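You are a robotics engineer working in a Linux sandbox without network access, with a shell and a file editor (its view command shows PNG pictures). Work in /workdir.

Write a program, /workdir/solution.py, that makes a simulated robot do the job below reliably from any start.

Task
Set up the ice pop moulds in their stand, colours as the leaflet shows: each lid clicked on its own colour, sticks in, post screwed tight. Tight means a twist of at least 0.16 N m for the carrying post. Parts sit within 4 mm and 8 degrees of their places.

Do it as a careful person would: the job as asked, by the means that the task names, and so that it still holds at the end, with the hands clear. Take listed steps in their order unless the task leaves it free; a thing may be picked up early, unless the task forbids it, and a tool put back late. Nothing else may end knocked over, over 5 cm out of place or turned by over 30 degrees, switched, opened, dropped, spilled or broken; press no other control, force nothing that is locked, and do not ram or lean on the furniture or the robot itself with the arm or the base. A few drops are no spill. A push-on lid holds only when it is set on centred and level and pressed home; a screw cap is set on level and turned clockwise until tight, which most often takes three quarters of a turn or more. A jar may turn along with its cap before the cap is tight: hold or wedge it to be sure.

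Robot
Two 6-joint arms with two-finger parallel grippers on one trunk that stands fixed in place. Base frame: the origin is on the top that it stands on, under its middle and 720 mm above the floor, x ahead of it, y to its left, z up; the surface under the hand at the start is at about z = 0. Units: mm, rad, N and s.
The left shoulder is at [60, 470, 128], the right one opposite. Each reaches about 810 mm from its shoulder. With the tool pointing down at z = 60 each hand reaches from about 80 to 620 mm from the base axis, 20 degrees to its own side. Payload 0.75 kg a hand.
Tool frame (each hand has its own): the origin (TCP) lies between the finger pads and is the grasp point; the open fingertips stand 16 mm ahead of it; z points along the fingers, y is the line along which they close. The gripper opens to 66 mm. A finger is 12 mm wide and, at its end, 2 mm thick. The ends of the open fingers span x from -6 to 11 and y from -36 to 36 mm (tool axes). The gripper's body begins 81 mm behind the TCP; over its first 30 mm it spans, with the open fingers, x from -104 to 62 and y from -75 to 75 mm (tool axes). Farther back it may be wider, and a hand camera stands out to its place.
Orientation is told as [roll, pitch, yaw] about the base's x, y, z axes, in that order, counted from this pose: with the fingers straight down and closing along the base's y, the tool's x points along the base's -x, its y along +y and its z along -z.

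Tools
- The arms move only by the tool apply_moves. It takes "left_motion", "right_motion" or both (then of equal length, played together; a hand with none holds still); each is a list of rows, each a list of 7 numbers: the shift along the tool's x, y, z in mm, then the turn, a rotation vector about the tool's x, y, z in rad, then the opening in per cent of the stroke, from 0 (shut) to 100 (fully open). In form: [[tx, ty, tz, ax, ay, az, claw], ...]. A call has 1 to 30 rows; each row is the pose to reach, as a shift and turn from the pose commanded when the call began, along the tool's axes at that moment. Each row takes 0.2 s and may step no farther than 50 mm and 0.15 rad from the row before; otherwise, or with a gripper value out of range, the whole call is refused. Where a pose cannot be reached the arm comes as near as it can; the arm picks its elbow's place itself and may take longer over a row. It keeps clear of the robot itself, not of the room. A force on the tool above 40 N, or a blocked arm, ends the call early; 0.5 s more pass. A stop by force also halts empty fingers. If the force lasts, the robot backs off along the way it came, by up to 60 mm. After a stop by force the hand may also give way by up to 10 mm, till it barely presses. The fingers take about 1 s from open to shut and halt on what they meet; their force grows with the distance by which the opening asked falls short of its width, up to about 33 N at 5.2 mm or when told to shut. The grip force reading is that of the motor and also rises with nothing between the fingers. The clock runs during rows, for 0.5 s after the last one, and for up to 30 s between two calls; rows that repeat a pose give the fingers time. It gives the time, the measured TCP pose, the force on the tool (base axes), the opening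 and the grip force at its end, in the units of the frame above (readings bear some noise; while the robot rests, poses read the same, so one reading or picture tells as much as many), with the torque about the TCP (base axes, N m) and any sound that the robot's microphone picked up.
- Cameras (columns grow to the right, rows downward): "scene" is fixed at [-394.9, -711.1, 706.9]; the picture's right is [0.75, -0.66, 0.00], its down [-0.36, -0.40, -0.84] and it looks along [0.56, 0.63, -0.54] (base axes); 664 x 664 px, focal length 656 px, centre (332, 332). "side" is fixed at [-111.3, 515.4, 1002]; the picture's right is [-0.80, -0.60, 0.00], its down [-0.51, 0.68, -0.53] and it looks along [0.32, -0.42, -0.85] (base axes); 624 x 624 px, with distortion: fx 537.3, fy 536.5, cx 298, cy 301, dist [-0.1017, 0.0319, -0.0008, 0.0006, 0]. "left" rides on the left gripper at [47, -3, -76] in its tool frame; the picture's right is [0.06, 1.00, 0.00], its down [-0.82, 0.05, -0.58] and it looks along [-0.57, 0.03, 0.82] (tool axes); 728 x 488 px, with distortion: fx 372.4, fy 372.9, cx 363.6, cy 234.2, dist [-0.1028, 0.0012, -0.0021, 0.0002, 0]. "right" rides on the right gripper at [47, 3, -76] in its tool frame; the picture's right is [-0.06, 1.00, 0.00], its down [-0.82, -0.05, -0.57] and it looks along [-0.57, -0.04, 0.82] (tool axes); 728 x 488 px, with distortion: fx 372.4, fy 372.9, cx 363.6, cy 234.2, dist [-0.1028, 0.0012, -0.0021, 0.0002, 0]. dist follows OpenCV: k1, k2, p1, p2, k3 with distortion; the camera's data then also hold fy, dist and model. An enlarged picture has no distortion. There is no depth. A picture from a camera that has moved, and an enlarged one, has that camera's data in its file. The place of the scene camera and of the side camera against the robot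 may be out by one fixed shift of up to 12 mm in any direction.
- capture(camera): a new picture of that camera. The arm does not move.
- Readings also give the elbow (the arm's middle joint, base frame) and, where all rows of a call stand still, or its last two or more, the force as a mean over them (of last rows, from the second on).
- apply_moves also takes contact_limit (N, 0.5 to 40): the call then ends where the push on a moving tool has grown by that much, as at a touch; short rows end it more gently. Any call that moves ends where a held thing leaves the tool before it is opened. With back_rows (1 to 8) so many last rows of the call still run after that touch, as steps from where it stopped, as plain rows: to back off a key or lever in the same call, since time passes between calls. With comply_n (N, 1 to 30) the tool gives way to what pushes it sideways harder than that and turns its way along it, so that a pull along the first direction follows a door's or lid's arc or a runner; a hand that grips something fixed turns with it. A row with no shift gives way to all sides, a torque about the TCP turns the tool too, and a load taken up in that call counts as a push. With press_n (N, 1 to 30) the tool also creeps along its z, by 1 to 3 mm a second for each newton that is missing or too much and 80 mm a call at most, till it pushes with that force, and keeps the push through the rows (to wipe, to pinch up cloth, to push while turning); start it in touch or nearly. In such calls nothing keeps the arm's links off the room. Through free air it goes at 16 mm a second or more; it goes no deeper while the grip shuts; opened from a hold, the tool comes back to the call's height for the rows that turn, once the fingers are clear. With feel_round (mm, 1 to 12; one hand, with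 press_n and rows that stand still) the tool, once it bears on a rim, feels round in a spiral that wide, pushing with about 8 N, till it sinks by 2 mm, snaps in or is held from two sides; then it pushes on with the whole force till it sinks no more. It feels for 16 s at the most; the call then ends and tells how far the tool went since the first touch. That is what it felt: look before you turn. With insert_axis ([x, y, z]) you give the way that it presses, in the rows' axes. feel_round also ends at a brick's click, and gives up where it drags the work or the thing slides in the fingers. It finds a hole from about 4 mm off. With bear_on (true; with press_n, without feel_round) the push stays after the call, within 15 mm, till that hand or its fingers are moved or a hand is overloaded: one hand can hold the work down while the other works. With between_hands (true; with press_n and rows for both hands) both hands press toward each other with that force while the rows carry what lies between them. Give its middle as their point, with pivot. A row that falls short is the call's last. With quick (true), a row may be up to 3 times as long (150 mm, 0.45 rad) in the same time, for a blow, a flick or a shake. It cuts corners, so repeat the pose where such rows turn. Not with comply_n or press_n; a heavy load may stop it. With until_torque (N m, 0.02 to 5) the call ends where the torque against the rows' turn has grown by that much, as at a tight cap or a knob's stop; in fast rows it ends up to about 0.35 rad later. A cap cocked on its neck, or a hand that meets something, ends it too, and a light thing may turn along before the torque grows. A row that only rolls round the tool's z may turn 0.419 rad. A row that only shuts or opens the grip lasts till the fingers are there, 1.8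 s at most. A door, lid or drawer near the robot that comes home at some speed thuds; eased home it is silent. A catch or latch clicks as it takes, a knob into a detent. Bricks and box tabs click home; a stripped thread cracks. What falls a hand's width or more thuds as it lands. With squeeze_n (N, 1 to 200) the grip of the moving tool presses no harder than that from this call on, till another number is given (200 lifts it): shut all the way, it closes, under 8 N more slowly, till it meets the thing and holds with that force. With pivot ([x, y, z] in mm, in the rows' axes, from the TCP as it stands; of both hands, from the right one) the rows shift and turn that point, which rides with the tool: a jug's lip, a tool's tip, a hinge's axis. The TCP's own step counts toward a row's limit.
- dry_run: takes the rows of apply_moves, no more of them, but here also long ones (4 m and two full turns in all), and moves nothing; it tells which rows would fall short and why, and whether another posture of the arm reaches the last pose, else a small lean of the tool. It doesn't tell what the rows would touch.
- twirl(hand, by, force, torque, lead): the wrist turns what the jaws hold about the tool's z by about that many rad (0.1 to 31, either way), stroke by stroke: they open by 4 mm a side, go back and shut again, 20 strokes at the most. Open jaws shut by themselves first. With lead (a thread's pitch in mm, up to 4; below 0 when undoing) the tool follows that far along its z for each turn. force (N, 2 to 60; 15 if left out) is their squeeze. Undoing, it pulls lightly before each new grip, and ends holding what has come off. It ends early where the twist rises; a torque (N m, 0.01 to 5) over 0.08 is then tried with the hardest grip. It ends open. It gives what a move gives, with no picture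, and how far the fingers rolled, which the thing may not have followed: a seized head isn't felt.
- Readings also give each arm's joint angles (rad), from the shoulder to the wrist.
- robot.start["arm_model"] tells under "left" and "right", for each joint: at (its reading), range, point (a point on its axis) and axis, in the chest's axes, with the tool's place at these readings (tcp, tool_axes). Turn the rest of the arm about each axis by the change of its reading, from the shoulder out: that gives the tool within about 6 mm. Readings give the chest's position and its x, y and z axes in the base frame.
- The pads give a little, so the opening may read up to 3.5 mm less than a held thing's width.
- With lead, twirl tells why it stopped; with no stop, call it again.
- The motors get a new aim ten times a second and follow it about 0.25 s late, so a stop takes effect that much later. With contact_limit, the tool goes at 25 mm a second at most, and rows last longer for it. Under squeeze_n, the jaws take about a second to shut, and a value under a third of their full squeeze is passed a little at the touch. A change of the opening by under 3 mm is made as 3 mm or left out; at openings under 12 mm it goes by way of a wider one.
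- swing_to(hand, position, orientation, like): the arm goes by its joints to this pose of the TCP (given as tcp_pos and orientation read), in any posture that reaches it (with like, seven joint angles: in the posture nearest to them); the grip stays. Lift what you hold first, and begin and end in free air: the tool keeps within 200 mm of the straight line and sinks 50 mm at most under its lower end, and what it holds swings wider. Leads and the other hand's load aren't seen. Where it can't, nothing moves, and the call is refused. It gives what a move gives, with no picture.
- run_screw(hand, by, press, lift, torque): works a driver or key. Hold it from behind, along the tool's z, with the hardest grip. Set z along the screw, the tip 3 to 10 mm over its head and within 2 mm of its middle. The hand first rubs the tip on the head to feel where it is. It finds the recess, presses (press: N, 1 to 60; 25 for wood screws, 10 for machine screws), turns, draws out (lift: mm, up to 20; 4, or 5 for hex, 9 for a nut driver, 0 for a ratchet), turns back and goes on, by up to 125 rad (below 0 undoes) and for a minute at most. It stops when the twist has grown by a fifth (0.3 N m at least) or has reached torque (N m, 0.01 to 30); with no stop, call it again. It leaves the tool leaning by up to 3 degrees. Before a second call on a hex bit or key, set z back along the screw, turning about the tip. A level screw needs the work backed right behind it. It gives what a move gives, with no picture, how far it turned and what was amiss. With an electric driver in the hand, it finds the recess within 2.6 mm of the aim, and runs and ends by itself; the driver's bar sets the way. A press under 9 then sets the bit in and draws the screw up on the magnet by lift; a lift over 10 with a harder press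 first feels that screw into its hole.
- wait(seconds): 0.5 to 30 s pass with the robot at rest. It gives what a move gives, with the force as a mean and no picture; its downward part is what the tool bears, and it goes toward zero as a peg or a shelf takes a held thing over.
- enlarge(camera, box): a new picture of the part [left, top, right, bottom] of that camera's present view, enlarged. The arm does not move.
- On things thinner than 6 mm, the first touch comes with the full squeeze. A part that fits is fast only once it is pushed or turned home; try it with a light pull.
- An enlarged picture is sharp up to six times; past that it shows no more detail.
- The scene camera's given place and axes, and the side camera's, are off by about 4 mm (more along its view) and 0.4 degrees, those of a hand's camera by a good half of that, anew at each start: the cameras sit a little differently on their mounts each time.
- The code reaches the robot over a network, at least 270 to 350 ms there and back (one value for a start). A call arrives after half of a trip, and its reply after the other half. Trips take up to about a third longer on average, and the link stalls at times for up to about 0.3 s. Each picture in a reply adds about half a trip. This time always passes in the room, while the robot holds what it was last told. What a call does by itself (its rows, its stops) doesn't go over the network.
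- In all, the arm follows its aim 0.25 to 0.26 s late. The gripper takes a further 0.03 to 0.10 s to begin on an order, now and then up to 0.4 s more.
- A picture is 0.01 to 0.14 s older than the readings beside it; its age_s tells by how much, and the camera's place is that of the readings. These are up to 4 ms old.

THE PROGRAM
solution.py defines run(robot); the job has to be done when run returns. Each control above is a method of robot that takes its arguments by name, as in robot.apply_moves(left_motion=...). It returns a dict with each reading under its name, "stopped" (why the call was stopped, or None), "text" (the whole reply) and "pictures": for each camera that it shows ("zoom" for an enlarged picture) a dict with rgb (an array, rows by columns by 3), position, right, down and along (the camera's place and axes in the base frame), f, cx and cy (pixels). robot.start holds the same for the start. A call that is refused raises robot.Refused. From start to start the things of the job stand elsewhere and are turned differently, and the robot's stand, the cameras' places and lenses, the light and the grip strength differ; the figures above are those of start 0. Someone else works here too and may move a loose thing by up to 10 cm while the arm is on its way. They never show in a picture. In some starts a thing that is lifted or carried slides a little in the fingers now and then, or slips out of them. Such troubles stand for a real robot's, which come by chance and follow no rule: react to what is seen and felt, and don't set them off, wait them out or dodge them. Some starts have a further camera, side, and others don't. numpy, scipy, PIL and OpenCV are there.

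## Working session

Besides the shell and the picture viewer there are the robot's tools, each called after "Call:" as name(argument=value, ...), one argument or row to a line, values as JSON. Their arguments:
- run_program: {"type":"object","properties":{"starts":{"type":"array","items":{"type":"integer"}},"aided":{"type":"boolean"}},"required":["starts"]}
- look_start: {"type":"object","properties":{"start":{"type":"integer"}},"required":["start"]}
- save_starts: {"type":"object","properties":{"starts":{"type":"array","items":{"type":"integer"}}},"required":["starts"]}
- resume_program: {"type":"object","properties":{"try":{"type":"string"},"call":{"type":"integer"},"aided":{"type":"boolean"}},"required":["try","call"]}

Start 0 reads:
clock: 0.0
left_tcp_pos: [404.5, 306.5, 229.8]
left_orientation: [0.005, 0.011, 0.0]
left_ft_force: [-0.1, 0.5, -0.1]
left_torque: [-0.04, -0.03, 0.0]
left_width: 66.0
left_finger_force: 0.0
left_joint angles: [0.443, 0.082, 0.0, 1.464, 0.0, 1.607, 0.442]
left_elbow: [135.9, 434.0, 422.0]
right_tcp_pos: [351.0, -49.7, 227.5]
right_orientation: [-0.012, 0.007, 0.001]
right_ft_force: [0.2, -0.7, 0.2]
right_torque: [0.02, -0.04, 0.02]
right_width: 66.0
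right_finger_force: 0.1
right_joint angles: [0.965, 0.658, 0.0, 0.579, 0.0, 1.92, 0.963]
right_elbow: [190.9, -280.0, 328.9]
chest position: [0.0, 0.1, 128.0]
chest axes: [[1.0, 0.0, 0.0], [0.0, 1.0, 0.0], [0.0, 0.0, 1.0]]
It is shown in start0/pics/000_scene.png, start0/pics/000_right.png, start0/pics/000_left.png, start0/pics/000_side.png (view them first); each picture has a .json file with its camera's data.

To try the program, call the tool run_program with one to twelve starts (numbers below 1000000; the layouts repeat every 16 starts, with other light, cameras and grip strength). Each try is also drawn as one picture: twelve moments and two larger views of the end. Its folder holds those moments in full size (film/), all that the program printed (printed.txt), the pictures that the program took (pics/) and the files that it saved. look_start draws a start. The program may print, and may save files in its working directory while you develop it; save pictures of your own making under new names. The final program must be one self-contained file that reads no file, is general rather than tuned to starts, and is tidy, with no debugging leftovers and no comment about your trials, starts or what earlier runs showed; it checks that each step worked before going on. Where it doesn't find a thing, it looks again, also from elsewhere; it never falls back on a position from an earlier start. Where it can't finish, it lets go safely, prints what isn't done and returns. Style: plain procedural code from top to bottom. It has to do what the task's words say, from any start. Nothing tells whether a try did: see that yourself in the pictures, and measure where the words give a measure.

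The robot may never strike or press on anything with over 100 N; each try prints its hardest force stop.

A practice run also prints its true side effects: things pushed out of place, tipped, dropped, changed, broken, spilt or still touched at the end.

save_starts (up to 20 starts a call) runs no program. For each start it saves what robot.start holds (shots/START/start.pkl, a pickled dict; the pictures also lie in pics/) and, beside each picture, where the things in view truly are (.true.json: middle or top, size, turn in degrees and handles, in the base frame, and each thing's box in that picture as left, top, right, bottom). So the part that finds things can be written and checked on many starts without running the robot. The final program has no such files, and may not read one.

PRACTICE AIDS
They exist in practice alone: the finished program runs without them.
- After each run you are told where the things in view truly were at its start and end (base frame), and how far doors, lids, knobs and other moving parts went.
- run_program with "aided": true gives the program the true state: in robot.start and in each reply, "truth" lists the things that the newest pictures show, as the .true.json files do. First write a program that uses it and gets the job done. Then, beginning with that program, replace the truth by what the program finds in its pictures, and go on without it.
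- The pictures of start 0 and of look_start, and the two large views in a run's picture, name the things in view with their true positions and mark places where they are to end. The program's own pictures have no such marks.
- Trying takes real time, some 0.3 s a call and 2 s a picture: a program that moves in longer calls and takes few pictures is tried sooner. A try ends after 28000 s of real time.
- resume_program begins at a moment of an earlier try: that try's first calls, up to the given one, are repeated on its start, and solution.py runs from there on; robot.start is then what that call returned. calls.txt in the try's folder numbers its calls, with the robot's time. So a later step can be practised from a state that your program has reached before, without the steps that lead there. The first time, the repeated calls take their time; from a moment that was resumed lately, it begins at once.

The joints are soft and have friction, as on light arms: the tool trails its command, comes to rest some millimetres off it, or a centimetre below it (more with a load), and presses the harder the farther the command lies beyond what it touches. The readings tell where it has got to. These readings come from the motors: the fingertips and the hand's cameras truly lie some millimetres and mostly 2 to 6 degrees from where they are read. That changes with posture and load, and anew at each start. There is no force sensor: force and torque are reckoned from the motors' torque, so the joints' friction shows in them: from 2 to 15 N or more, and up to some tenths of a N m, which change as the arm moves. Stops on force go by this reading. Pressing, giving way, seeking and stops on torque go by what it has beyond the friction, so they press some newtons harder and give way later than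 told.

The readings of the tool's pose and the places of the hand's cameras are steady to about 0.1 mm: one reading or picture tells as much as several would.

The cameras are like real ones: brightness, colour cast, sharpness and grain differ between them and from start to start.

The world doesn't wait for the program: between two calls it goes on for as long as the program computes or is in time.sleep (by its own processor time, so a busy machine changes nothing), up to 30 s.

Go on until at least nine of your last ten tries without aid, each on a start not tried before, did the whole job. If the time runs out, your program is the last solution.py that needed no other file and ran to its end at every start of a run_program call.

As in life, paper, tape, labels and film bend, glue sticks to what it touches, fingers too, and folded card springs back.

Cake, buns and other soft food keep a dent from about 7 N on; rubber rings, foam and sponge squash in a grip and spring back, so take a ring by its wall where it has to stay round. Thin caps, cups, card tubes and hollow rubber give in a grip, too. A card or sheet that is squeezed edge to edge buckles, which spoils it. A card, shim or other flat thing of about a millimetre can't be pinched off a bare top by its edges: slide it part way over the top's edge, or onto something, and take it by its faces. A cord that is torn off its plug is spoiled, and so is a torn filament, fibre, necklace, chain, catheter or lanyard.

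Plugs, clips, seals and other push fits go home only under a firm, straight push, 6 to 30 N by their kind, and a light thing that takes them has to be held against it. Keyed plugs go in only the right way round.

```bash
cd /workdir; ls -laR . | head -60; cat start0/pics/*.json; nproc; python3 -V; python3 -c "import cv2, scipy, numpy; print(cv2.__version__, scipy.__version__, numpy.__version__)"
```

```text
.:
total 16
drwxr-xr-x  4 agent agent 4096 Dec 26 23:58 .
drwxr-xr-x 22 root  root  4096 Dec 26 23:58 ..
drwxr-xr-x  2 agent agent 4096 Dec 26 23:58 pics
drwxr-xr-x  3 agent agent 4096 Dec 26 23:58 start0

./pics:
total 8
drwxr-xr-x 2 agent agent 4096 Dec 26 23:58 .
drwxr-xr-x 4 agent agent 4096 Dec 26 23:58 ..

./start0:
total 12
drwxr-xr-x 3 agent agent 4096 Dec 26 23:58 .
drwxr-xr-x 4 agent agent 4096 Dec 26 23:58 ..
drwxr-xr-x 2 agent agent 4096 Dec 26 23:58 pics

./start0/pics:
total 2044
drwxr-xr-x 2 agent agent   4096 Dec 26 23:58 .
drwxr-xr-x 3 agent agent   4096 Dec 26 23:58 ..
-rw-r--r-- 1 agent agent    274 Jan  1  1970 000_left.json
-rw-r--r-- 1 agent agent 410313 Jan  1  1970 000_left.png
-rw-r--r-- 1 agent agent    276 Jan  1  1970 000_right.json
-rw-r--r-- 1 agent agent 529275 Jan  1  1970 000_right.png
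-rw-r--r-- 1 agent agent    196 Jan  1  1970 000_scene.json
-rw-r--r-- 1 agent agent 577071 Jan  1  1970 000_scene.png
-rw-r--r-- 1 agent agent    275 Jan  1  1970 000_side.json
-rw-r--r-- 1 agent agent 543681 Jan  1  1970 000_side.png
{"position": [358.0, 302.5, 305.8], "right": [-0.0597, 0.9982, 0.0043], "down": [0.8215, 0.0467, 0.5682], "along": [0.5671, 0.0375, -0.8229], "f": 372.4, "cx": 363.6, "cy": 234.2, "fy": 372.9, "dist": [-0.1028, 0.0012, -0.0021, 0.0002, 0], "model": "radial", "age_s": 0.035}{"position": [305.2, -46.0, 303.5], "right": [0.0581, 0.9982, -0.0143], "down": [0.8204, -0.0396, 0.5703], "along": [0.5688, -0.0448, -0.8213], "f": 372.4, "cx": 363.6, "cy": 234.2, "fy": 372.9, "dist": [-0.1028, 0.0012, -0.0021, 0.0002, 0], "model": "radial", "age_s": 0.027}{"position": [-394.9, -711.1, 706.9], "right": [0.7477, -0.664, 0.0], "down": [-0.3574, -0.4025, -0.8427], "along": [0.5596, 0.6301, -0.5383], "f": 655.8, "cx": 332.0, "cy": 332.0, "age_s": 0.091}{"position": [-111.3, 515.4, 1002.0], "right": [-0.7967, -0.6043, 0.0], "down": [-0.5136, 0.6771, -0.5271], "along": [0.3185, -0.42, -0.8498], "f": 537.3, "cx": 298.0, "cy": 301.0, "fy": 536.5, "dist": [-0.1017, 0.0319, -0.0008, 0.0006, 0], "model": "radial", "age_s": 0.101}2
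Python 3.13.15
4.12.0 1.16.1 2.3.5
```

View /workdir/start0/pics/000_scene.png

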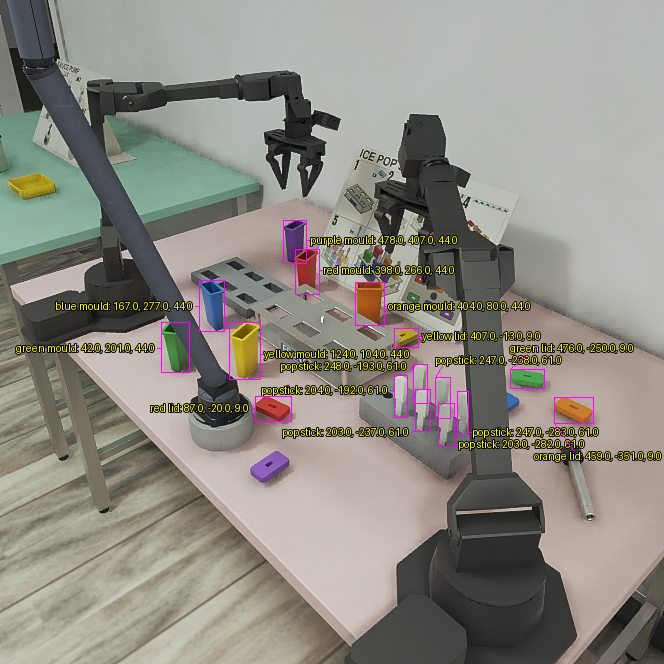

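View /workdir/start0/pics/000_right.png

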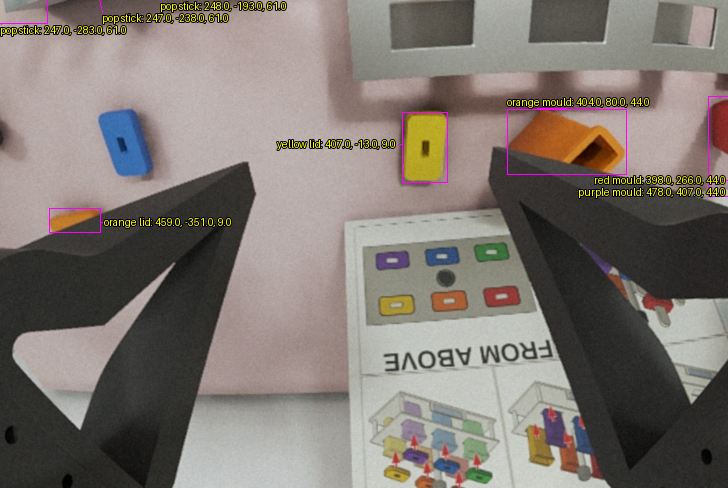

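View /workdir/start0/pics/000_left.png

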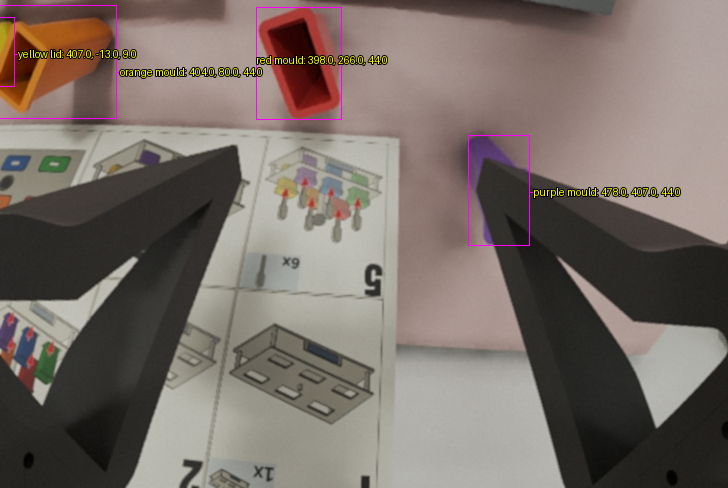

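View /workdir/start0/pics/000_side.png

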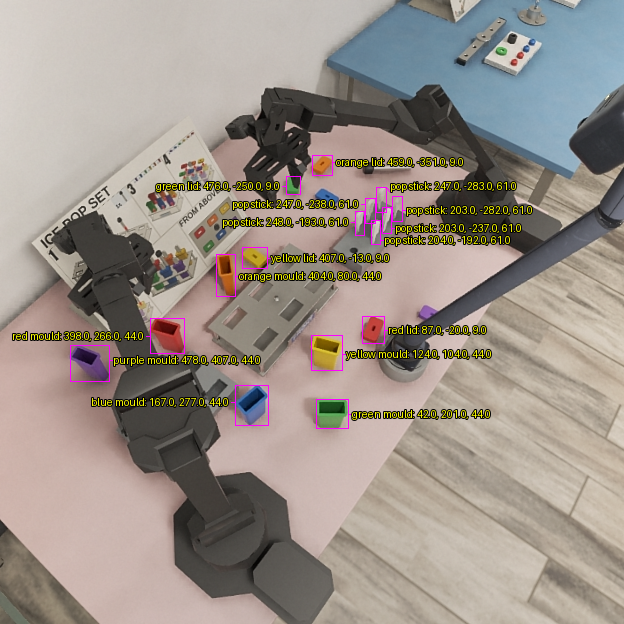

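Call:
save_starts(
  starts=[0,1,2,3,4,5,6,7,8,9,10,11,12,13,14,15],
)

```text
shots/0: start.pkl, pics/000_scene.true.json, pics/000_right.true.json, pics/000_left.true.json, pics/000_side.true.json
shots/1: start.pkl, pics/000_scene.true.json, pics/000_right.true.json, pics/000_left.true.json, pics/000_side.true.json
shots/2: start.pkl, pics/000_scene.true.json, pics/000_right.true.json, pics/000_left.true.json, pics/000_side.true.json
shots/3: start.pkl, pics/000_scene.true.json, pics/000_right.true.json, pics/000_left.true.json, pics/000_side.true.json
shots/4: start.pkl, pics/000_scene.true.json, pics/000_right.true.json, pics/000_left.true.json, pics/000_side.true.json
shots/5: start.pkl, pics/000_scene.true.json, pics/000_right.true.json, pics/000_left.true.json, pics/000_side.true.json
shots/6: start.pkl, pics/000_scene.true.json, pics/000_right.true.json, pics/000_left.true.json, pics/000_side.true.json
shots/7: start.pkl, pics/000_scene.true.json, pics/000_right.true.json, pics/000_left.true.json, pics/000_side.true.json
shots/8: start.pkl, pics/000_scene.true.json, pics/000_right.true.json, pics/000_left.true.json, pics/000_side.true.json
shots/9: start.pkl, pics/000_scene.true.json, pics/000_right.true.json, pics/000_left.true.json, pics/000_side.true.json
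shots/10: start.pkl, pics/000_scene.true.json, pics/000_right.true.json, pics/000_left.true.json, pics/000_side.true.json
shots/11: start.pkl, pics/000_scene.true.json, pics/000_right.true.json, pics/000_left.true.json, pics/000_side.true.json
shots/12: start.pkl, pics/000_scene.true.json, pics/000_right.true.json, pics/000_left.true.json, pics/000_side.true.json
shots/13: start.pkl, pics/000_scene.true.json, pics/000_right.true.json, pics/000_left.true.json, pics/000_side.true.json
shots/14: start.pkl, pics/000_scene.true.json, pics/000_right.true.json, pics/000_left.true.json, pics/000_side.true.json
shots/15: start.pkl, pics/000_scene.true.json, pics/000_right.true.json, pics/000_left.true.json, pics/000_side.true.json
```

```bash
cd /workdir; ls shots/0 shots/0/pics; for c in scene right left side; do echo $c; python3 -c "
import json
d=json.load(open('shots/0/pics/000_$c.true.json'))
for x in d if isinstance(d,list) else d.items(): print(x)
"; done; python3 -c "
import pickle
d=pickle.load(open('shots/0/start.pkl','rb'))
for k,v in d.items():
    if k=='pictures':
        for c,p in v.items(): print(c,{a:(b if a!='rgb' else b.shape) for a,b in p.items()})
    else: print(k,v)
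"
```

```text
shots/0:
pics
start.pkl

shots/0/pics:
000_left.json
000_left.png
000_left.true.json
000_right.json
000_right.png
000_right.true.json
000_scene.json
000_scene.png
000_scene.true.json
000_side.json
000_side.png
000_side.true.json
scene
('time_s', 0.0)
('things', [{'name': 'red mould', 'centre': [398.0, 266.0, 44.0], 'size': [56.0, 32.0, 88.0], 'yaw': -159.0, 'tilt': 0, 'foot_top_z': [0.0, 88.0], 'box': [295, 249, 319, 294]}, {'name': 'pop stick', 'centre': [248.0, -193.0, 61.0], 'size': [20.0, 8.0, 108.0], 'yaw': -90.0, 'tilt': 0, 'foot_top_z': [7.0, 115.0], 'box': [413, 364, 427, 403]}, {'name': 'orange mould', 'centre': [404.0, 80.0, 44.0], 'size': [56.0, 32.0, 88.0], 'yaw': 138.0, 'tilt': 0, 'foot_top_z': [0.0, 88.0], 'box': [355, 282, 384, 325]}, {'name': 'pop stick', 'centre': [247.0, -238.0, 61.0], 'size': [20.0, 8.0, 108.0], 'yaw': -90.0, 'tilt': 0, 'foot_top_z': [7.0, 115.0], 'box': [435, 377, 450, 418]}, {'name': 'yellow mould', 'centre': [124.0, 104.0, 44.0], 'size': [56.0, 32.0, 88.0], 'yaw': 21.0, 'tilt': 0, 'foot_top_z': [0.0, 88.0], 'box': [229, 322, 260, 379]}, {'name': 'pop stick', 'centre': [247.0, -283.0, 61.0], 'size': [20.0, 8.0, 108.0], 'yaw': -90.0, 'tilt': 0, 'foot_top_z': [7.0, 115.0], 'box': [457, 391, 468, 434]}, {'name': 'green mould', 'centre': [42.0, 201.0, 44.0], 'size': [56.0, 32.0, 88.0], 'yaw': -144.0, 'tilt': 0, 'foot_top_z': [0.0, 88.0], 'box': [161, 322, 189, 372]}, {'name': 'pop stick', 'centre': [204.0, -192.0, 61.0], 'size': [20.0, 8.0, 108.0], 'yaw': -90.0, 'tilt': 0, 'foot_top_z': [7.0, 115.0], 'box': [394, 375, 407, 417]}, {'name': 'blue mould', 'centre': [167.0, 277.0, 44.0], 'size': [56.0, 32.0, 88.0], 'yaw': -99.0, 'tilt': 0, 'foot_top_z': [0.0, 88.0], 'box': [199, 280, 224, 331]}, {'name': 'pop stick', 'centre':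 [203.0, -237.0, 61.0], 'size': [20.0, 8.0, 108.0], 'yaw': -90.0, 'tilt': 0, 'foot_top_z': [7.0, 115.0], 'box': [415, 389, 430, 431]}, {'name': 'purple mould', 'centre': [478.0, 407.0, 44.0], 'size': [56.0, 32.0, 88.0], 'yaw': -164.0, 'tilt': 0, 'foot_top_z': [0.0, 88.0], 'box': [283, 220, 306, 263]}, {'name': 'pop stick', 'centre': [203.0, -282.0, 61.0], 'size': [20.0, 8.0, 108.0], 'yaw': -90.0, 'tilt': 0, 'foot_top_z': [7.0, 115.0], 'box': [438, 403, 454, 447]}, {'name': 'red lid', 'centre': [87.0, -20.0, 9.0], 'size': [56.0, 32.0, 17.0], 'yaw': -76.0, 'tilt': 0, 'foot_top_z': [0.0, 17.0], 'box': [255, 396, 291, 421]}, {'name': 'orange lid', 'centre': [459.0, -351.0, 9.0], 'size': [56.0, 32.0, 17.0], 'yaw': -86.0, 'tilt': 0, 'foot_top_z': [0.0, 17.0], 'box': [554, 397, 593, 423]}, {'name': 'yellow lid', 'centre': [407.0, -13.0, 9.0], 'size': [56.0, 32.0, 17.0], 'yaw': 176.0, 'tilt': 0, 'foot_top_z': [0.0, 17.0], 'box': [394, 328, 418, 347]}, {'name': 'green lid', 'centre': [476.0, -250.0, 9.0], 'size': [56.0, 32.0, 17.0], 'yaw': -59.0, 'tilt': 0, 'foot_top_z': [0.0, 17.0], 'box': [510, 369, 544, 388]}])
right
('time_s', 0.0)
('things', [{'name': 'red mould', 'centre': [398.0, 266.0, 44.0], 'size': [56.0, 32.0, 88.0], 'yaw': -159.0, 'tilt': 0, 'foot_top_z': [0.0, 88.0], 'box': [708, 96, 806, 196]}, {'name': 'pop stick', 'centre': [248.0, -193.0, 61.0], 'size': [20.0, 8.0, 108.0], 'yaw': -90.0, 'tilt': 0, 'foot_top_z': [7.0, 115.0], 'box': [45, -102, 156, -33]}, {'name': 'orange mould', 'centre': [404.0, 80.0, 44.0], 'size': [56.0, 32.0, 88.0], 'yaw': 138.0, 'tilt': 0, 'foot_top_z': [0.0, 88.0], 'box': [507, 109, 626, 174]}, {'name': 'pop stick', 'centre': [247.0, -238.0, 61.0], 'size': [20.0, 8.0, 108.0], 'yaw': -90.0, 'tilt': 0, 'foot_top_z': [7.0, 115.0], 'box': [-12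, -83, 98, -6]}, {'name': 'yellow mould', 'centre': [124.0, 104.0, 44.0], 'size': [56.0, 32.0, 88.0], 'yaw': 21.0, 'tilt': 0, 'foot_top_z': [0.0, 88.0]}, {'name': 'pop stick', 'centre': [247.0, -283.0, 61.0], 'size': [20.0, 8.0, 108.0], 'yaw': -90.0, 'tilt': 0, 'foot_top_z': [7.0, 115.0], 'box': [-44, -61, 47, 23]}, {'name': 'green mould', 'centre': [42.0, 201.0, 44.0], 'size': [56.0, 32.0, 88.0], 'yaw': -144.0, 'tilt': 0, 'foot_top_z': [0.0, 88.0]}, {'name': 'pop stick', 'centre': [204.0, -192.0, 61.0], 'size': [20.0, 8.0, 108.0], 'yaw': -90.0, 'tilt': 0, 'foot_top_z': [7.0, 115.0]}, {'name': 'blue mould', 'centre': [167.0, 277.0, 44.0], 'size': [56.0, 32.0, 88.0], 'yaw': -99.0, 'tilt': 0, 'foot_top_z': [0.0, 88.0]}, {'name': 'pop stick', 'centre': [203.0, -237.0, 61.0], 'size': [20.0, 8.0, 108.0], 'yaw': -90.0, 'tilt': 0, 'foot_top_z': [7.0, 115.0]}, {'name': 'purple mould', 'centre': [478.0, 407.0, 44.0], 'size': [56.0, 32.0, 88.0], 'yaw': -164.0, 'tilt': 0, 'foot_top_z': [0.0, 88.0], 'box': [779, 179, 813, 206]}, {'name': 'pop stick', 'centre': [203.0, -282.0, 61.0], 'size': [20.0, 8.0, 108.0], 'yaw': -90.0, 'tilt': 0, 'foot_top_z': [7.0, 115.0]}, {'name': 'red lid', 'centre': [87.0, -20.0, 9.0], 'size': [56.0, 32.0, 17.0], 'yaw': -76.0, 'tilt': 0, 'foot_top_z': [0.0, 17.0]}, {'name': 'orange lid', 'centre': [459.0, -351.0, 9.0], 'size': [56.0, 32.0, 17.0], 'yaw': -86.0, 'tilt': 0, 'foot_top_z': [0.0, 17.0], 'box': [49, 208, 100, 232]}, {'name': 'yellow lid', 'centre': [407.0, -13.0, 9.0], 'size': [56.0, 32.0, 17.0], 'yaw': 176.0, 'tilt': 0, 'foot_top_z': [0.0, 17.0], 'box': [402, 112, 447, 182]}, {'name': 'green lid', 'centre': [476.0, -250.0, 9.0], 'size': [56.0, 32.0, 17.0], 'yaw': -59.0, 'tilt': 0, 'foot_top_z': [0.0, 17.0]}])
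left
('time_s', 0.0)
('things', [{'name': 'red mould', 'centre': [398.0, 266.0, 44.0], 'size': [56.0, 32.0, 88.0], 'yaw': -159.0, 'tilt': 0, 'foot_top_z': [0.0, 88.0], 'box': [256, 7, 341, 119]}, {'name': 'pop stick', 'centre': [248.0, -193.0, 61.0], 'size': [20.0, 8.0, 108.0], 'yaw': -90.0, 'tilt': 0, 'foot_top_z': [7.0, 115.0]}, {'name': 'orange mould', 'centre': [404.0, 80.0, 44.0], 'size': [56.0, 32.0, 88.0], 'yaw': 138.0, 'tilt': 0, 'foot_top_z': [0.0, 88.0], 'box': [-13, 5, 116, 118]}, {'name': 'pop stick', 'centre': [247.0, -238.0, 61.0], 'size': [20.0, 8.0, 108.0], 'yaw': -90.0, 'tilt': 0, 'foot_top_z': [7.0, 115.0]}, {'name': 'yellow mould', 'centre': [124.0, 104.0, 44.0], 'size': [56.0, 32.0, 88.0], 'yaw': 21.0, 'tilt': 0, 'foot_top_z': [0.0, 88.0]}, {'name': 'pop stick', 'centre': [247.0, -283.0, 61.0], 'size': [20.0, 8.0, 108.0], 'yaw': -90.0, 'tilt': 0, 'foot_top_z': [7.0, 115.0]}, {'name': 'green mould', 'centre': [42.0, 201.0, 44.0], 'size': [56.0, 32.0, 88.0], 'yaw': -144.0, 'tilt': 0, 'foot_top_z': [0.0, 88.0]}, {'name': 'pop stick', 'centre': [204.0, -192.0, 61.0], 'size': [20.0, 8.0, 108.0], 'yaw': -90.0, 'tilt': 0, 'foot_top_z': [7.0, 115.0]}, {'name': 'blue mould', 'centre': [167.0, 277.0, 44.0], 'size': [56.0, 32.0, 88.0], 'yaw': -99.0, 'tilt': 0, 'foot_top_z': [0.0, 88.0]}, {'name': 'pop stick', 'centre': [203.0, -237.0, 61.0], 'size': [20.0, 8.0, 108.0], 'yaw': -90.0, 'tilt': 0, 'foot_top_z': [7.0, 115.0]}, {'name': 'purple mould', 'centre': [478.0, 407.0, 44.0], 'size': [56.0, 32.0, 88.0], 'yaw': -164.0, 'tilt': 0, 'foot_top_z': [0.0, 88.0], 'box': [468, 135, 529, 245]}, {'name': 'pop stick', 'centre': [203.0, -282.0, 61.0], 'size': [20.0, 8.0, 108.0], 'yaw': -90.0, 'tilt': 0, 'foot_top_z': [7.0, 115.0]}, {'name': 'red lid', 'centre': [87.0, -20.0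, 9.0], 'size': [56.0, 32.0, 17.0], 'yaw': -76.0, 'tilt': 0, 'foot_top_z': [0.0, 17.0]}, {'name': 'orange lid', 'centre': [459.0, -351.0, 9.0], 'size': [56.0, 32.0, 17.0], 'yaw': -86.0, 'tilt': 0, 'foot_top_z': [0.0, 17.0]}, {'name': 'yellow lid', 'centre': [407.0, -13.0, 9.0], 'size': [56.0, 32.0, 17.0], 'yaw': 176.0, 'tilt': 0, 'foot_top_z': [0.0, 17.0], 'box': [-28, 17, 14, 86]}, {'name': 'green lid', 'centre': [476.0, -250.0, 9.0], 'size': [56.0, 32.0, 17.0], 'yaw': -59.0, 'tilt': 0, 'foot_top_z': [0.0, 17.0]}])
side
('time_s', 0.0)
('things', [{'name': 'red mould', 'centre': [398.0, 266.0, 44.0], 'size': [56.0, 32.0, 88.0], 'yaw': -159.0, 'tilt': 0, 'foot_top_z': [0.0, 88.0], 'box': [150, 318, 184, 353]}, {'name': 'pop stick', 'centre': [248.0, -193.0, 61.0], 'size': [20.0, 8.0, 108.0], 'yaw': -90.0, 'tilt': 0, 'foot_top_z': [7.0, 115.0], 'box': [355, 211, 364, 235]}, {'name': 'orange mould', 'centre': [404.0, 80.0, 44.0], 'size': [56.0, 32.0, 88.0], 'yaw': 138.0, 'tilt': 0, 'foot_top_z': [0.0, 88.0], 'box': [216, 254, 235, 296]}, {'name': 'pop stick', 'centre': [247.0, -238.0, 61.0], 'size': [20.0, 8.0, 108.0], 'yaw': -90.0, 'tilt': 0, 'foot_top_z': [7.0, 115.0], 'box': [365, 198, 375, 223]}, {'name': 'yellow mould', 'centre': [124.0, 104.0, 44.0], 'size': [56.0, 32.0, 88.0], 'yaw': 21.0, 'tilt': 0, 'foot_top_z': [0.0, 88.0], 'box': [311, 335, 342, 370]}, {'name': 'pop stick', 'centre': [247.0, -283.0, 61.0], 'size': [20.0, 8.0, 108.0], 'yaw': -90.0, 'tilt': 0, 'foot_top_z': [7.0, 115.0], 'box': [376, 187, 386, 212]}, {'name': 'green mould', 'centre': [42.0, 201.0, 44.0], 'size': [56.0, 32.0, 88.0], 'yaw': -144.0, 'tilt': 0, 'foot_top_z': [0.0, 88.0], 'box': [316, 399, 348, 428]}, {'name': 'pop stick', 'centre': [204.0, -192.0, 61.0], 'size': [20.0, 8.0, 108.0], 'yaw':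 -90.0, 'tilt': 0, 'foot_top_z': [7.0, 115.0], 'box': [371, 220, 380, 244]}, {'name': 'blue mould', 'centre': [167.0, 277.0, 44.0], 'size': [56.0, 32.0, 88.0], 'yaw': -99.0, 'tilt': 0, 'foot_top_z': [0.0, 88.0], 'box': [235, 385, 268, 425]}, {'name': 'pop stick', 'centre': [203.0, -237.0, 61.0], 'size': [20.0, 8.0, 108.0], 'yaw': -90.0, 'tilt': 0, 'foot_top_z': [7.0, 115.0], 'box': [382, 207, 391, 233]}, {'name': 'purple mould', 'centre': [478.0, 407.0, 44.0], 'size': [56.0, 32.0, 88.0], 'yaw': -164.0, 'tilt': 0, 'foot_top_z': [0.0, 88.0], 'box': [70, 345, 109, 381]}, {'name': 'pop stick', 'centre': [203.0, -282.0, 61.0], 'size': [20.0, 8.0, 108.0], 'yaw': -90.0, 'tilt': 0, 'foot_top_z': [7.0, 115.0], 'box': [392, 196, 402, 221]}, {'name': 'red lid', 'centre': [87.0, -20.0, 9.0], 'size': [56.0, 32.0, 17.0], 'yaw': -76.0, 'tilt': 0, 'foot_top_z': [0.0, 17.0], 'box': [362, 316, 384, 343]}, {'name': 'orange lid', 'centre': [459.0, -351.0, 9.0], 'size': [56.0, 32.0, 17.0], 'yaw': -86.0, 'tilt': 0, 'foot_top_z': [0.0, 17.0], 'box': [312, 155, 332, 175]}, {'name': 'yellow lid', 'centre': [407.0, -13.0, 9.0], 'size': [56.0, 32.0, 17.0], 'yaw': 176.0, 'tilt': 0, 'foot_top_z': [0.0, 17.0], 'box': [242, 247, 267, 268]}, {'name': 'green lid', 'centre': [476.0, -250.0, 9.0], 'size': [56.0, 32.0, 17.0], 'yaw': -59.0, 'tilt': 0, 'foot_top_z': [0.0, 17.0], 'box': [286, 176, 300, 194]}])
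stopped None
text clock: 0.0
left_tcp_pos: [404.5, 306.5, 229.8]
left_orientation: [0.005, 0.011, 0.0]
left_ft_force: [-0.1, 0.5, -0.1]
left_torque: [-0.04, -0.03, 0.0]
left_width: 66.0
left_finger_force: 0.0
left_joint angles: [0.443, 0.082, 0.0, 1.464, 0.0, 1.607, 0.442]
left_elbow: [135.9, 434.0, 422.0]
right_tcp_pos: [351.0, -49.7, 227.5]
right_orientation: [-0.012, 0.007, 0.001]
right_ft_force: [0.2, -0.7, 0.2]
right_torque: [0.02, -0.04, 0.02]
right_width: 66.0
right_finger_force: 0.1
right_joint angles: [0.965, 0.658, 0.0, 0.579, 0.0, 1.92, 0.963]
right_elbow: [190.9, -280.0, 328.9]
chest position: [0.0, 0.1, 128.0]
chest axes: [[1.0, 0.0, 0.0], [0.0, 1.0, 0.0], [0.0, 0.0, 1.0]]
clock 0.0
left_tcp_pos [404.5, 306.5, 229.8]
left_orientation [0.005, 0.011, 0.0]
left_ft_force [-0.1, 0.5, -0.1]
left_torque [-0.04, -0.03, 0.0]
left_width 66.0
left_finger_force 0.0
left_joint angles [0.443, 0.082, 0.0, 1.464, 0.0, 1.607, 0.442]
left_elbow [135.9, 434.0, 422.0]
right_tcp_pos [351.0, -49.7, 227.5]
right_orientation [-0.012, 0.007, 0.001]
right_ft_force [0.2, -0.7, 0.2]
right_torque [0.02, -0.04, 0.02]
right_width 66.0
right_finger_force 0.1
right_joint angles [0.965, 0.658, 0.0, 0.579, 0.0, 1.92, 0.963]
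right_elbow [190.9, -280.0, 328.9]
chest position [0.0, 0.1, 128.0]
chest axes [[1.0, 0.0, 0.0], [0.0, 1.0, 0.0], [0.0, 0.0, 1.0]]
scene {'position': array([-394.9, -711.1,  706.9]), 'right': array([ 0.7477, -0.664 ,  0.    ]), 'down': array([-0.3574, -0.4025, -0.8427]), 'along': array([ 0.5596,  0.6301, -0.5383]), 'f': 655.8, 'cx': 332.0, 'cy': 332.0, 'age_s': 0.091, 'rgb': (664, 664, 3)}
right {'position': array([305.2, -46. , 303.5]), 'right': array([ 0.0581,  0.9982, -0.0143]), 'down': array([ 0.8204, -0.0396,  0.5703]), 'along': array([ 0.5688, -0.0448, -0.8213]), 'f': 372.4, 'cx': 363.6, 'cy': 234.2, 'fy': 372.9, 'dist': array([-0.1028,  0.0012, -0.0021,  0.0002,  0.    ]), 'model': 'radial', 'age_s': 0.027, 'rgb': (488, 728, 3)}
left {'position': array([358. , 302.5, 305.8]), 'right': array([-0.0597,  0.9982,  0.0043]), 'down': array([0.8215, 0.0467, 0.5682]), 'along': array([ 0.5671,  0.0375, -0.8229]), 'f': 372.4, 'cx': 363.6, 'cy': 234.2, 'fy': 372.9, 'dist': array([-0.1028,  0.0012, -0.0021,  0.0002,  0.    ]), 'model': 'radial', 'age_s': 0.035, 'rgb': (488, 728, 3)}
side {'position': array([-111.3,  515.4, 1002. ]), 'right': array([-0.7967, -0.6043,  0.    ]), 'down': array([-0.5136,  0.6771, -0.5271]), 'along': array([ 0.3185, -0.42  , -0.8498]), 'f': 537.3, 'cx': 298.0, 'cy': 301.0, 'fy': 536.5, 'dist': array([-0.1017,  0.0319, -0.0008,  0.0006,  0.    ]), 'model': 'radial', 'age_s': 0.101, 'rgb': (624, 624, 3)}
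arm_model {'left': {'at': [0.44296, 0.08133, 0.0, 1.46433, 0.0, 1.60727, 0.44192], 'range': [[-3.05433, 3.05433], [-1.81514, 1.22173], [0.0, 0.0], [0.03491, 3.10669], [-3.05433, 3.05433], [-1.8326, 2.19911], [-3.05433, 3.05433]], 'point': [[60.0, 470.0, -48.0], [60.0, 470.0, 0.0], [60.0, 470.0, 0.0], [135.7, 434.1, 294.2], [316.3, 348.4, 299.2], [406.6, 305.5, 301.7], [405.5, 306.1, 197.0]], 'axis': [[0.0, 0.0, -1.0], [0.4287, 0.9035, 0.0], [0.0, 0.0, 0.0], [0.4287, 0.9035, 0.0], [-0.9032, 0.4285, -0.025], [0.4287, 0.9035, 0.0], [0.0104, -0.0049, 0.9999]], 'slides': [False, False, False, False, False, False, False], 'tcp': [404.6, 306.5, 102.0], 'tool_axes': [[-1.0, 0.0003, 0.0096], [0.0003, 1.0, 0.0049], [-0.0096, 0.0049, -0.9999]]}, 'right': {'at': [0.96534, 0.65834, 0.0, 0.57927, -0.00052, 1.91951, 0.9629], 'range': [[-3.05433, 3.05433], [-1.81514, 1.22173], [0.0, 0.0], [0.03491, 3.10669], [-3.05433, 3.05433], [-1.8326, 2.19911], [-3.05433, 3.05433]], 'point': [[60.0, -470.0, -48.0], [60.0, -470.0, 0.0], [60.0, -470.0, 0.0], [191.2, -280.4, 200.9], [298.8, -125.0, 266.4], [352.6, -47.3, 299.1], [351.7, -48.6, 194.4]], 'axis': [[0.0, 0.0, 1.0], [-0.8223, 0.5691, 0.0], [0.0, 0.0, 0.0], [-0.8223, 0.5691, 0.0], [0.5378, 0.777, 0.3272], [-0.8222, 0.5692, -0.0005], [-0.0084, -0.0129, -0.9999]], 'slides': [False, False, False, False, False, False, False], 'tcp': [351.0, -49.8, 99.4], 'tool_axes': [[-1.0, -0.0015, 0.0076], [-0.0016, 0.9999, -0.0129], [-0.0076, -0.0129, -0.9999]]}}
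```

```bash
cd /workdir; mkdir -p v; python3 -c "
import pickle,cv2,numpy as np
for s in range(16):
    d=pickle.load(open(f'shots/{s}/start.pkl','rb'))
    print(s,list(d['pictures']),d['left_tcp_pos'],d['right_tcp_pos'],d['chest position'],d['pictures']['scene']['position'],d['pictures']['scene']['rgb'].shape,d['pictures']['scene']['f'], d['pictures']['left']['rgb'].shape,d['pictures']['left']['f'],d['arm_model']['left']['point'][0])
for k in range(4):
    ims=[]
    for s in range(4*k,4*k+4):
        d=pickle.load(open(f'shots/{s}/start.pkl','rb'))
        ims.append(cv2.resize(d['pictures']['scene']['rgb'],(800,800),interpolation=cv2.INTER_CUBIC))
    cv2.imwrite(f'v/scenes{k}.png',np.vstack([np.hstack(ims[:2]),np.hstack(ims[2:])])[...,::-1])
"
cat > solution.py <<'E'
def run(robot):
    print([a for a in dir(robot) if not a.startswith('_')])
    print(robot.start.get('truth'))
    r=robot.enlarge(camera='scene',box=[310,130,530,350])
    r=robot.enlarge(camera='scene',box=[180,230,400,400])
    r=robot.enlarge(camera='side',box=[20,110,270,360])
    r=robot.enlarge(camera='side',box=[180,220,380,420])
    r=robot.enlarge(camera='side',box=[300,130,440,270])
    r=robot.enlarge(camera='scene',box=[480,380,640,540])
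    print(r.keys()); print(r['text'])
    print({k:v for k,v in r['pictures']['zoom'].items() if k!='rgb'}, r['pictures']['zoom']['rgb'].shape)
E
```

```text
0 ['scene', 'right', 'left', 'side'] [404.5, 306.5, 229.8] [351.0, -49.7, 227.5] [0.0, 0.1, 128.0] [-394.9 -711.1  706.9] (664, 664, 3) 655.8 (488, 728, 3) 372.4 [60.0, 470.0, -48.0]
1 ['scene', 'right', 'left', 'side'] [321.7, 365.4, 302.4] [289.8, -4.7, 227.2] [-0.0, -0.1, 128.0] [-224.   633.6 1240.7] (664, 664, 3) 912.2 (488, 728, 3) 372.4 [60.0, 470.0, -48.0]
2 ['scene', 'right', 'left', 'side'] [294.4, 198.0, 313.3] [353.1, -36.3, 228.9] [0.1, 0.1, 128.0] [ 549.1 1138.4  952.7] (664, 664, 3) 888.2 (488, 728, 3) 372.4 [60.0, 470.0, -48.0]
3 ['scene', 'right', 'left', 'side'] [337.7, 247.3, 263.7] [287.5, -39.0, 259.4] [-0.1, -0.0, 128.0] [ 561.  -747.9  757.8] (664, 664, 3) 586.4 (488, 728, 3) 372.4 [60.0, 470.0, -48.0]
4 ['scene', 'right', 'left', 'side'] [291.4, 201.8, 303.0] [341.7, -93.5, 228.5] [0.0, 0.1, 128.2] [ 608.8 -554.4  816.2] (664, 664, 3) 496.0 (488, 728, 3) 372.4 [60.0, 470.0, -48.0]
5 ['scene', 'right', 'left', 'side'] [324.9, 141.9, 229.1] [325.9, -137.8, 277.0] [0.1, -0.0, 127.9] [ 614.6 -681.8  711. ] (664, 664, 3) 658.0 (488, 728, 3) 372.4 [60.0, 470.0, -48.0]
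6 ['scene', 'right', 'left', 'side'] [309.6, 173.3, 251.7] [285.5, -51.2, 276.9] [-0.0, -0.0, 128.3] [-349.3 1230.8 1216. ] (664, 664, 3) 912.2 (488, 728, 3) 372.4 [60.0, 470.0, -48.0]
7 ['scene', 'right', 'left', 'side'] [299.1, 190.6, 270.0] [347.1, -71.8, 228.7] [0.0, 0.2, 127.9] [-544.   867.7  973.6] (664, 664, 3) 724.4 (488, 728, 3) 372.4 [60.0, 470.0, -48.0]
8 ['scene', 'right', 'left', 'side'] [360.6, 212.3, 229.3] [347.3, -70.0, 227.2] [0.1, -0.1, 128.1] [-229.6  448.9  967. ] (664, 664, 3) 500.3 (488, 728, 3) 372.4 [60.0, 470.0, -48.0]
9 ['scene', 'right', 'left', 'side'] [336.0, 249.3, 229.8] [342.1, -91.9, 228.4] [-0.1, 0.0, 128.0] [ 585.8 -676.5  722. ] (664, 664, 3) 607.3 (488, 728, 3) 372.4 [60.0, 470.0, -48.0]
10 ['scene', 'right', 'left', 'side'] [364.8, 205.7, 229.8] [322.5, -147.8, 261.0] [0.0, -0.0, 127.9] [-292.6  666.3 1165.8] (664, 664, 3) 912.2 (488, 728, 3) 372.4 [60.0, 470.0, -48.0]
11 ['scene', 'right', 'left', 'side'] [353.9, 223.2, 229.8] [347.5, -68.0, 227.8] [-0.2, 0.3, 128.0] [-208.3  915.3 1130.9] (664, 664, 3) 812.6 (488, 728, 3) 372.4 [60.0, 470.0, -48.0]
12 ['scene', 'right', 'left', 'side'] [324.3, 143.0, 229.3] [329.4, -130.0, 229.3] [0.1, -0.2, 127.9] [  555.  -1130.9   863.3] (664, 664, 3) 849.1 (488, 728, 3) 372.4 [60.0, 470.0, -48.0]
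13 ['scene', 'right', 'left', 'side'] [321.2, 315.2, 263.3] [289.3, -22.4, 228.3] [-0.1, -0.1, 127.9] [-97.6 586.1 937.9] (664, 664, 3) 587.0 (488, 728, 3) 372.4 [60.0, 470.0, -48.0]
14 ['scene', 'right', 'left', 'side'] [333.6, 253.2, 230.3] [347.7, -67.7, 227.2] [-0.0, -0.0, 128.1] [ 606.1 -927.5  930. ] (664, 664, 3) 912.2 (488, 728, 3) 372.4 [60.0, 470.0, -48.0]
15 ['scene', 'right', 'left', 'side'] [289.4, 24.6, 228.4] [334.9, -250.6, 259.1] [0.1, -0.0, 127.8] [-327.1  667.  1191.2] (664, 664, 3) 912.2 (488, 728, 3) 372.4 [60.0, 470.0, -48.0]
```

Call:
run_program(
  starts=[0],
  aided=true,
)

```text
start 0: the program ran to its end; ended at 3 s after 6 calls; force stops 0; side effects: none; picture: runs/002_start0/film.png
truly, at the start (base frame, mm): red mould middle [398.0, 266.0, 44.0], turned -159.0 degrees; pop stick middle [248.0, -193.0, 61.0], turned -90.0 degrees; orange mould middle [404.0, 80.0, 44.0], turned 138.0 degrees; pop stick middle [247.0, -238.0, 61.0], turned -90.0 degrees; yellow mould middle [124.0, 104.0, 44.0], turned 21.0 degrees; pop stick middle [247.0, -283.0, 61.0], turned -90.0 degrees; green mould middle [42.0, 201.0, 44.0], turned -144.0 degrees; pop stick middle [204.0, -192.0, 61.0], turned -90.0 degrees; blue mould middle [167.0, 277.0, 44.0], turned -99.0 degrees; pop stick middle [203.0, -237.0, 61.0], turned -90.0 degrees; purple mould middle [478.0, 407.0, 44.0], turned -164.0 degrees; pop stick middle [203.0, -282.0, 61.0], turned -90.0 degrees; red lid middle [87.0, -20.0, 9.0], turned -76.0 degrees; orange lid middle [459.0, -351.0, 9.0], turned -86.0 degrees; yellow lid middle [407.0, -13.0, 9.0], turned 176.0 degrees; green lid middle [476.0, -250.0, 9.0], turned -59.0 degrees
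truly, at the end (base frame, mm): red mould middle [398.0, 266.0, 44.0], turned -159.0 degrees; pop stick middle [248.0, -193.0, 61.0], turned -90.0 degrees; orange mould middle [404.0, 80.0, 44.0], turned 138.0 degrees; pop stick middle [247.0, -238.0, 61.0], turned -90.0 degrees; yellow mould middle [124.0, 104.0, 44.0], turned 21.0 degrees; pop stick middle [247.0, -283.0, 61.0], turned -90.0 degrees; green mould middle [42.0, 201.0, 44.0], turned -144.0 degrees; pop stick middle [204.0, -192.0, 61.0], turned -90.0 degrees; blue mould middle [167.0, 277.0, 44.0], turned -99.0 degrees; pop stick middle [203.0, -237.0, 61.0], turned -90.0 degrees; purple mould middle [478.0, 407.0, 44.0], turned -164.0 degrees; pop stick middle [203.0, -282.0, 61.0], turned -90.0 degrees; red lid middle [87.0, -20.0, 9.0], turned -76.0 degrees; orange lid middle [459.0, -351.0, 9.0], turned -86.0 degrees; yellow lid middle [407.0, -13.0, 9.0], turned 176.0 degrees; green lid middle [476.0, -250.0, 9.0], turned -59.0 degrees
], 'yaw': -159.0, 'tilt': 0, 'foot_top_z': [0.0, 88.0]}, {'name': 'pop stick', 'centre': [248.0, -193.0, 61.0], 'size': [20.0, 8.0, 108.0], 'yaw': -90.0, 'tilt': 0, 'foot_top_z': [7.0, 115.0]}, {'name': 'orange mould', 'centre': [404.0, 80.0, 44.0], 'size': [56.0, 32.0, 88.0], 'yaw': 138.0, 'tilt': 0, 'foot_top_z': [0.0, 88.0]}, {'name': 'pop stick', 'centre': [247.0, -238.0, 61.0], 'size': [20.0, 8.0, 108.0], 'yaw': -90.0, 'tilt': 0, 'foot_top_z': [7.0, 115.0]}, {'name': 'yellow mould', 'centre': [124.0, 104.0, 44.0], 'size': [56.0, 32.0, 88.0], 'yaw': 21.0, 'tilt': 0, 'foot_top_z': [0.0, 88.0]}, {'name': 'pop stick', 'centre': [247.0, -283.0, 61.0], 'size': [20.0, 8.0, 108.0], 'yaw': -90.0, 'tilt': 0, 'foot_top_z': [7.0, 115.0]}, {'name': 'green mould', 'centre':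 [42.0, 201.0, 44.0], 'size': [56.0, 32.0, 88.0], 'yaw': -144.0, 'tilt': 0, 'foot_top_z': [0.0, 88.0]}, {'name': 'pop stick', 'centre': [204.0, -192.0, 61.0], 'size': [20.0, 8.0, 108.0], 'yaw': -90.0, 'tilt': 0, 'foot_top_z': [7.0, 115.0]}, {'name': 'blue mould', 'centre': [167.0, 277.0, 44.0], 'size': [56.0, 32.0, 88.0], 'yaw': -99.0, 'tilt': 0, 'foot_top_z': [0.0, 88.0]}, {'name': 'pop stick', 'centre': [203.0, -237.0, 61.0], 'size': [20.0, 8.0, 108.0], 'yaw': -90.0, 'tilt': 0, 'foot_top_z': [7.0, 115.0]}, {'name': 'purple mould', 'centre': [478.0, 407.0, 44.0], 'size': [56.0, 32.0, 88.0], 'yaw': -164.0, 'tilt': 0, 'foot_top_z': [0.0, 88.0]}, {'name': 'pop stick', 'centre': [203.0, -282.0, 61.0], 'size': [20.0, 8.0, 108.0], 'yaw': -90.0, 'tilt': 0, 'foot_top_z': [7.0, 115.0]}, {'name': 'red lid', 'centre': [87.0, -20.0, 9.0], 'size': [56.0, 32.0, 17.0], 'yaw': -76.0, 'tilt': 0, 'foot_top_z': [0.0, 17.0]}, {'name': 'orange lid', 'centre': [459.0, -351.0, 9.0], 'size': [56.0, 32.0, 17.0], 'yaw': -86.0, 'tilt': 0, 'foot_top_z': [0.0, 17.0]}, {'name': 'yellow lid', 'centre': [407.0, -13.0, 9.0], 'size': [56.0, 32.0, 17.0], 'yaw': 176.0, 'tilt': 0, 'foot_top_z': [0.0, 17.0]}, {'name': 'green lid', 'centre': [476.0, -250.0, 9.0], 'size': [56.0, 32.0, 17.0], 'yaw': -59.0, 'tilt': 0, 'foot_top_z': [0.0, 17.0]}]
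dict_keys(['stopped', 'text', '4.15 times; it has an f, cx and cy of its own', 'truth', 'pictures'])
4.15 times; it has an f, cx and cy of its own
{'position': array([-394.9, -711.1,  706.9]), 'right': array([ 0.7477, -0.664 ,  0.    ]), 'down': array([-0.3574, -0.4025, -0.8427]), 'along': array([ 0.5596,  0.6301, -0.5383]), 'f': 2721.8, 'cx': -614.2, 'cy': -199.2, 'age_s': 0.071} (664, 664, 3)
```

```bash
cd /workdir; ls -R runs | head -50; head -c 600 runs/002_start0/printed.txt; cat runs/002_start0/calls.txt
```

```text
runs:
002_start0

runs/002_start0:
calls.txt
film
film.png
pics
printed.txt
solution.py

runs/002_start0/film:
00_0s.png
01_0s.png
02_0s.png
03_0s.png
04_0s.png
05_0s.png
06_3s.png
07_3s.png
08_3s.png
09_3s.png
10_3s.png
11_3s.png

runs/002_start0/pics:
000_left.json
000_left.png
000_right.json
000_right.png
000_scene.json
000_scene.png
000_side.json
000_side.png
001_zoom.json
001_zoom.png
002_zoom.json
002_zoom.png
003_zoom.json
003_zoom.png
004_zoom.json
004_zoom.png
005_zoom.json
005_zoom.png
006_zoom.json
006_zoom.png
['Refused', 'start']
[{'name': 'red mould', 'centre': [398.0, 266.0, 44.0], 'size': [56.0, 32.0, 88.0], 'yaw': -159.0, 'tilt': 0, 'foot_top_z': [0.0, 88.0]}, {'name': 'pop stick', 'centre': [248.0, -193.0, 61.0], 'size': [20.0, 8.0, 108.0], 'yaw': -90.0, 'tilt': 0, 'foot_top_z': [7.0, 115.0]}, {'name': 'orange mould', 'centre': [404.0, 80.0, 44.0], 'size': [56.0, 32.0, 88.0], 'yaw': 138.0, 'tilt': 0, 'foot_top_z': [0.0, 88.0]}, {'name': 'pop stick', 'centre': [247.0, -238.0, 61.0], 'size': [20.0, 8.0, 108.0], 'yaw': -90.0, 'tilt': 0, 'foot_top_z': [7.0, 115.0]}, {'name': 'yellow mould', 'centr1 0.2 s enlarge
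2 0.8 s enlarge
3 1.4 s enlarge
4 2.0 s enlarge
5 2.5 s enlarge
6 3.1 s enlarge
```

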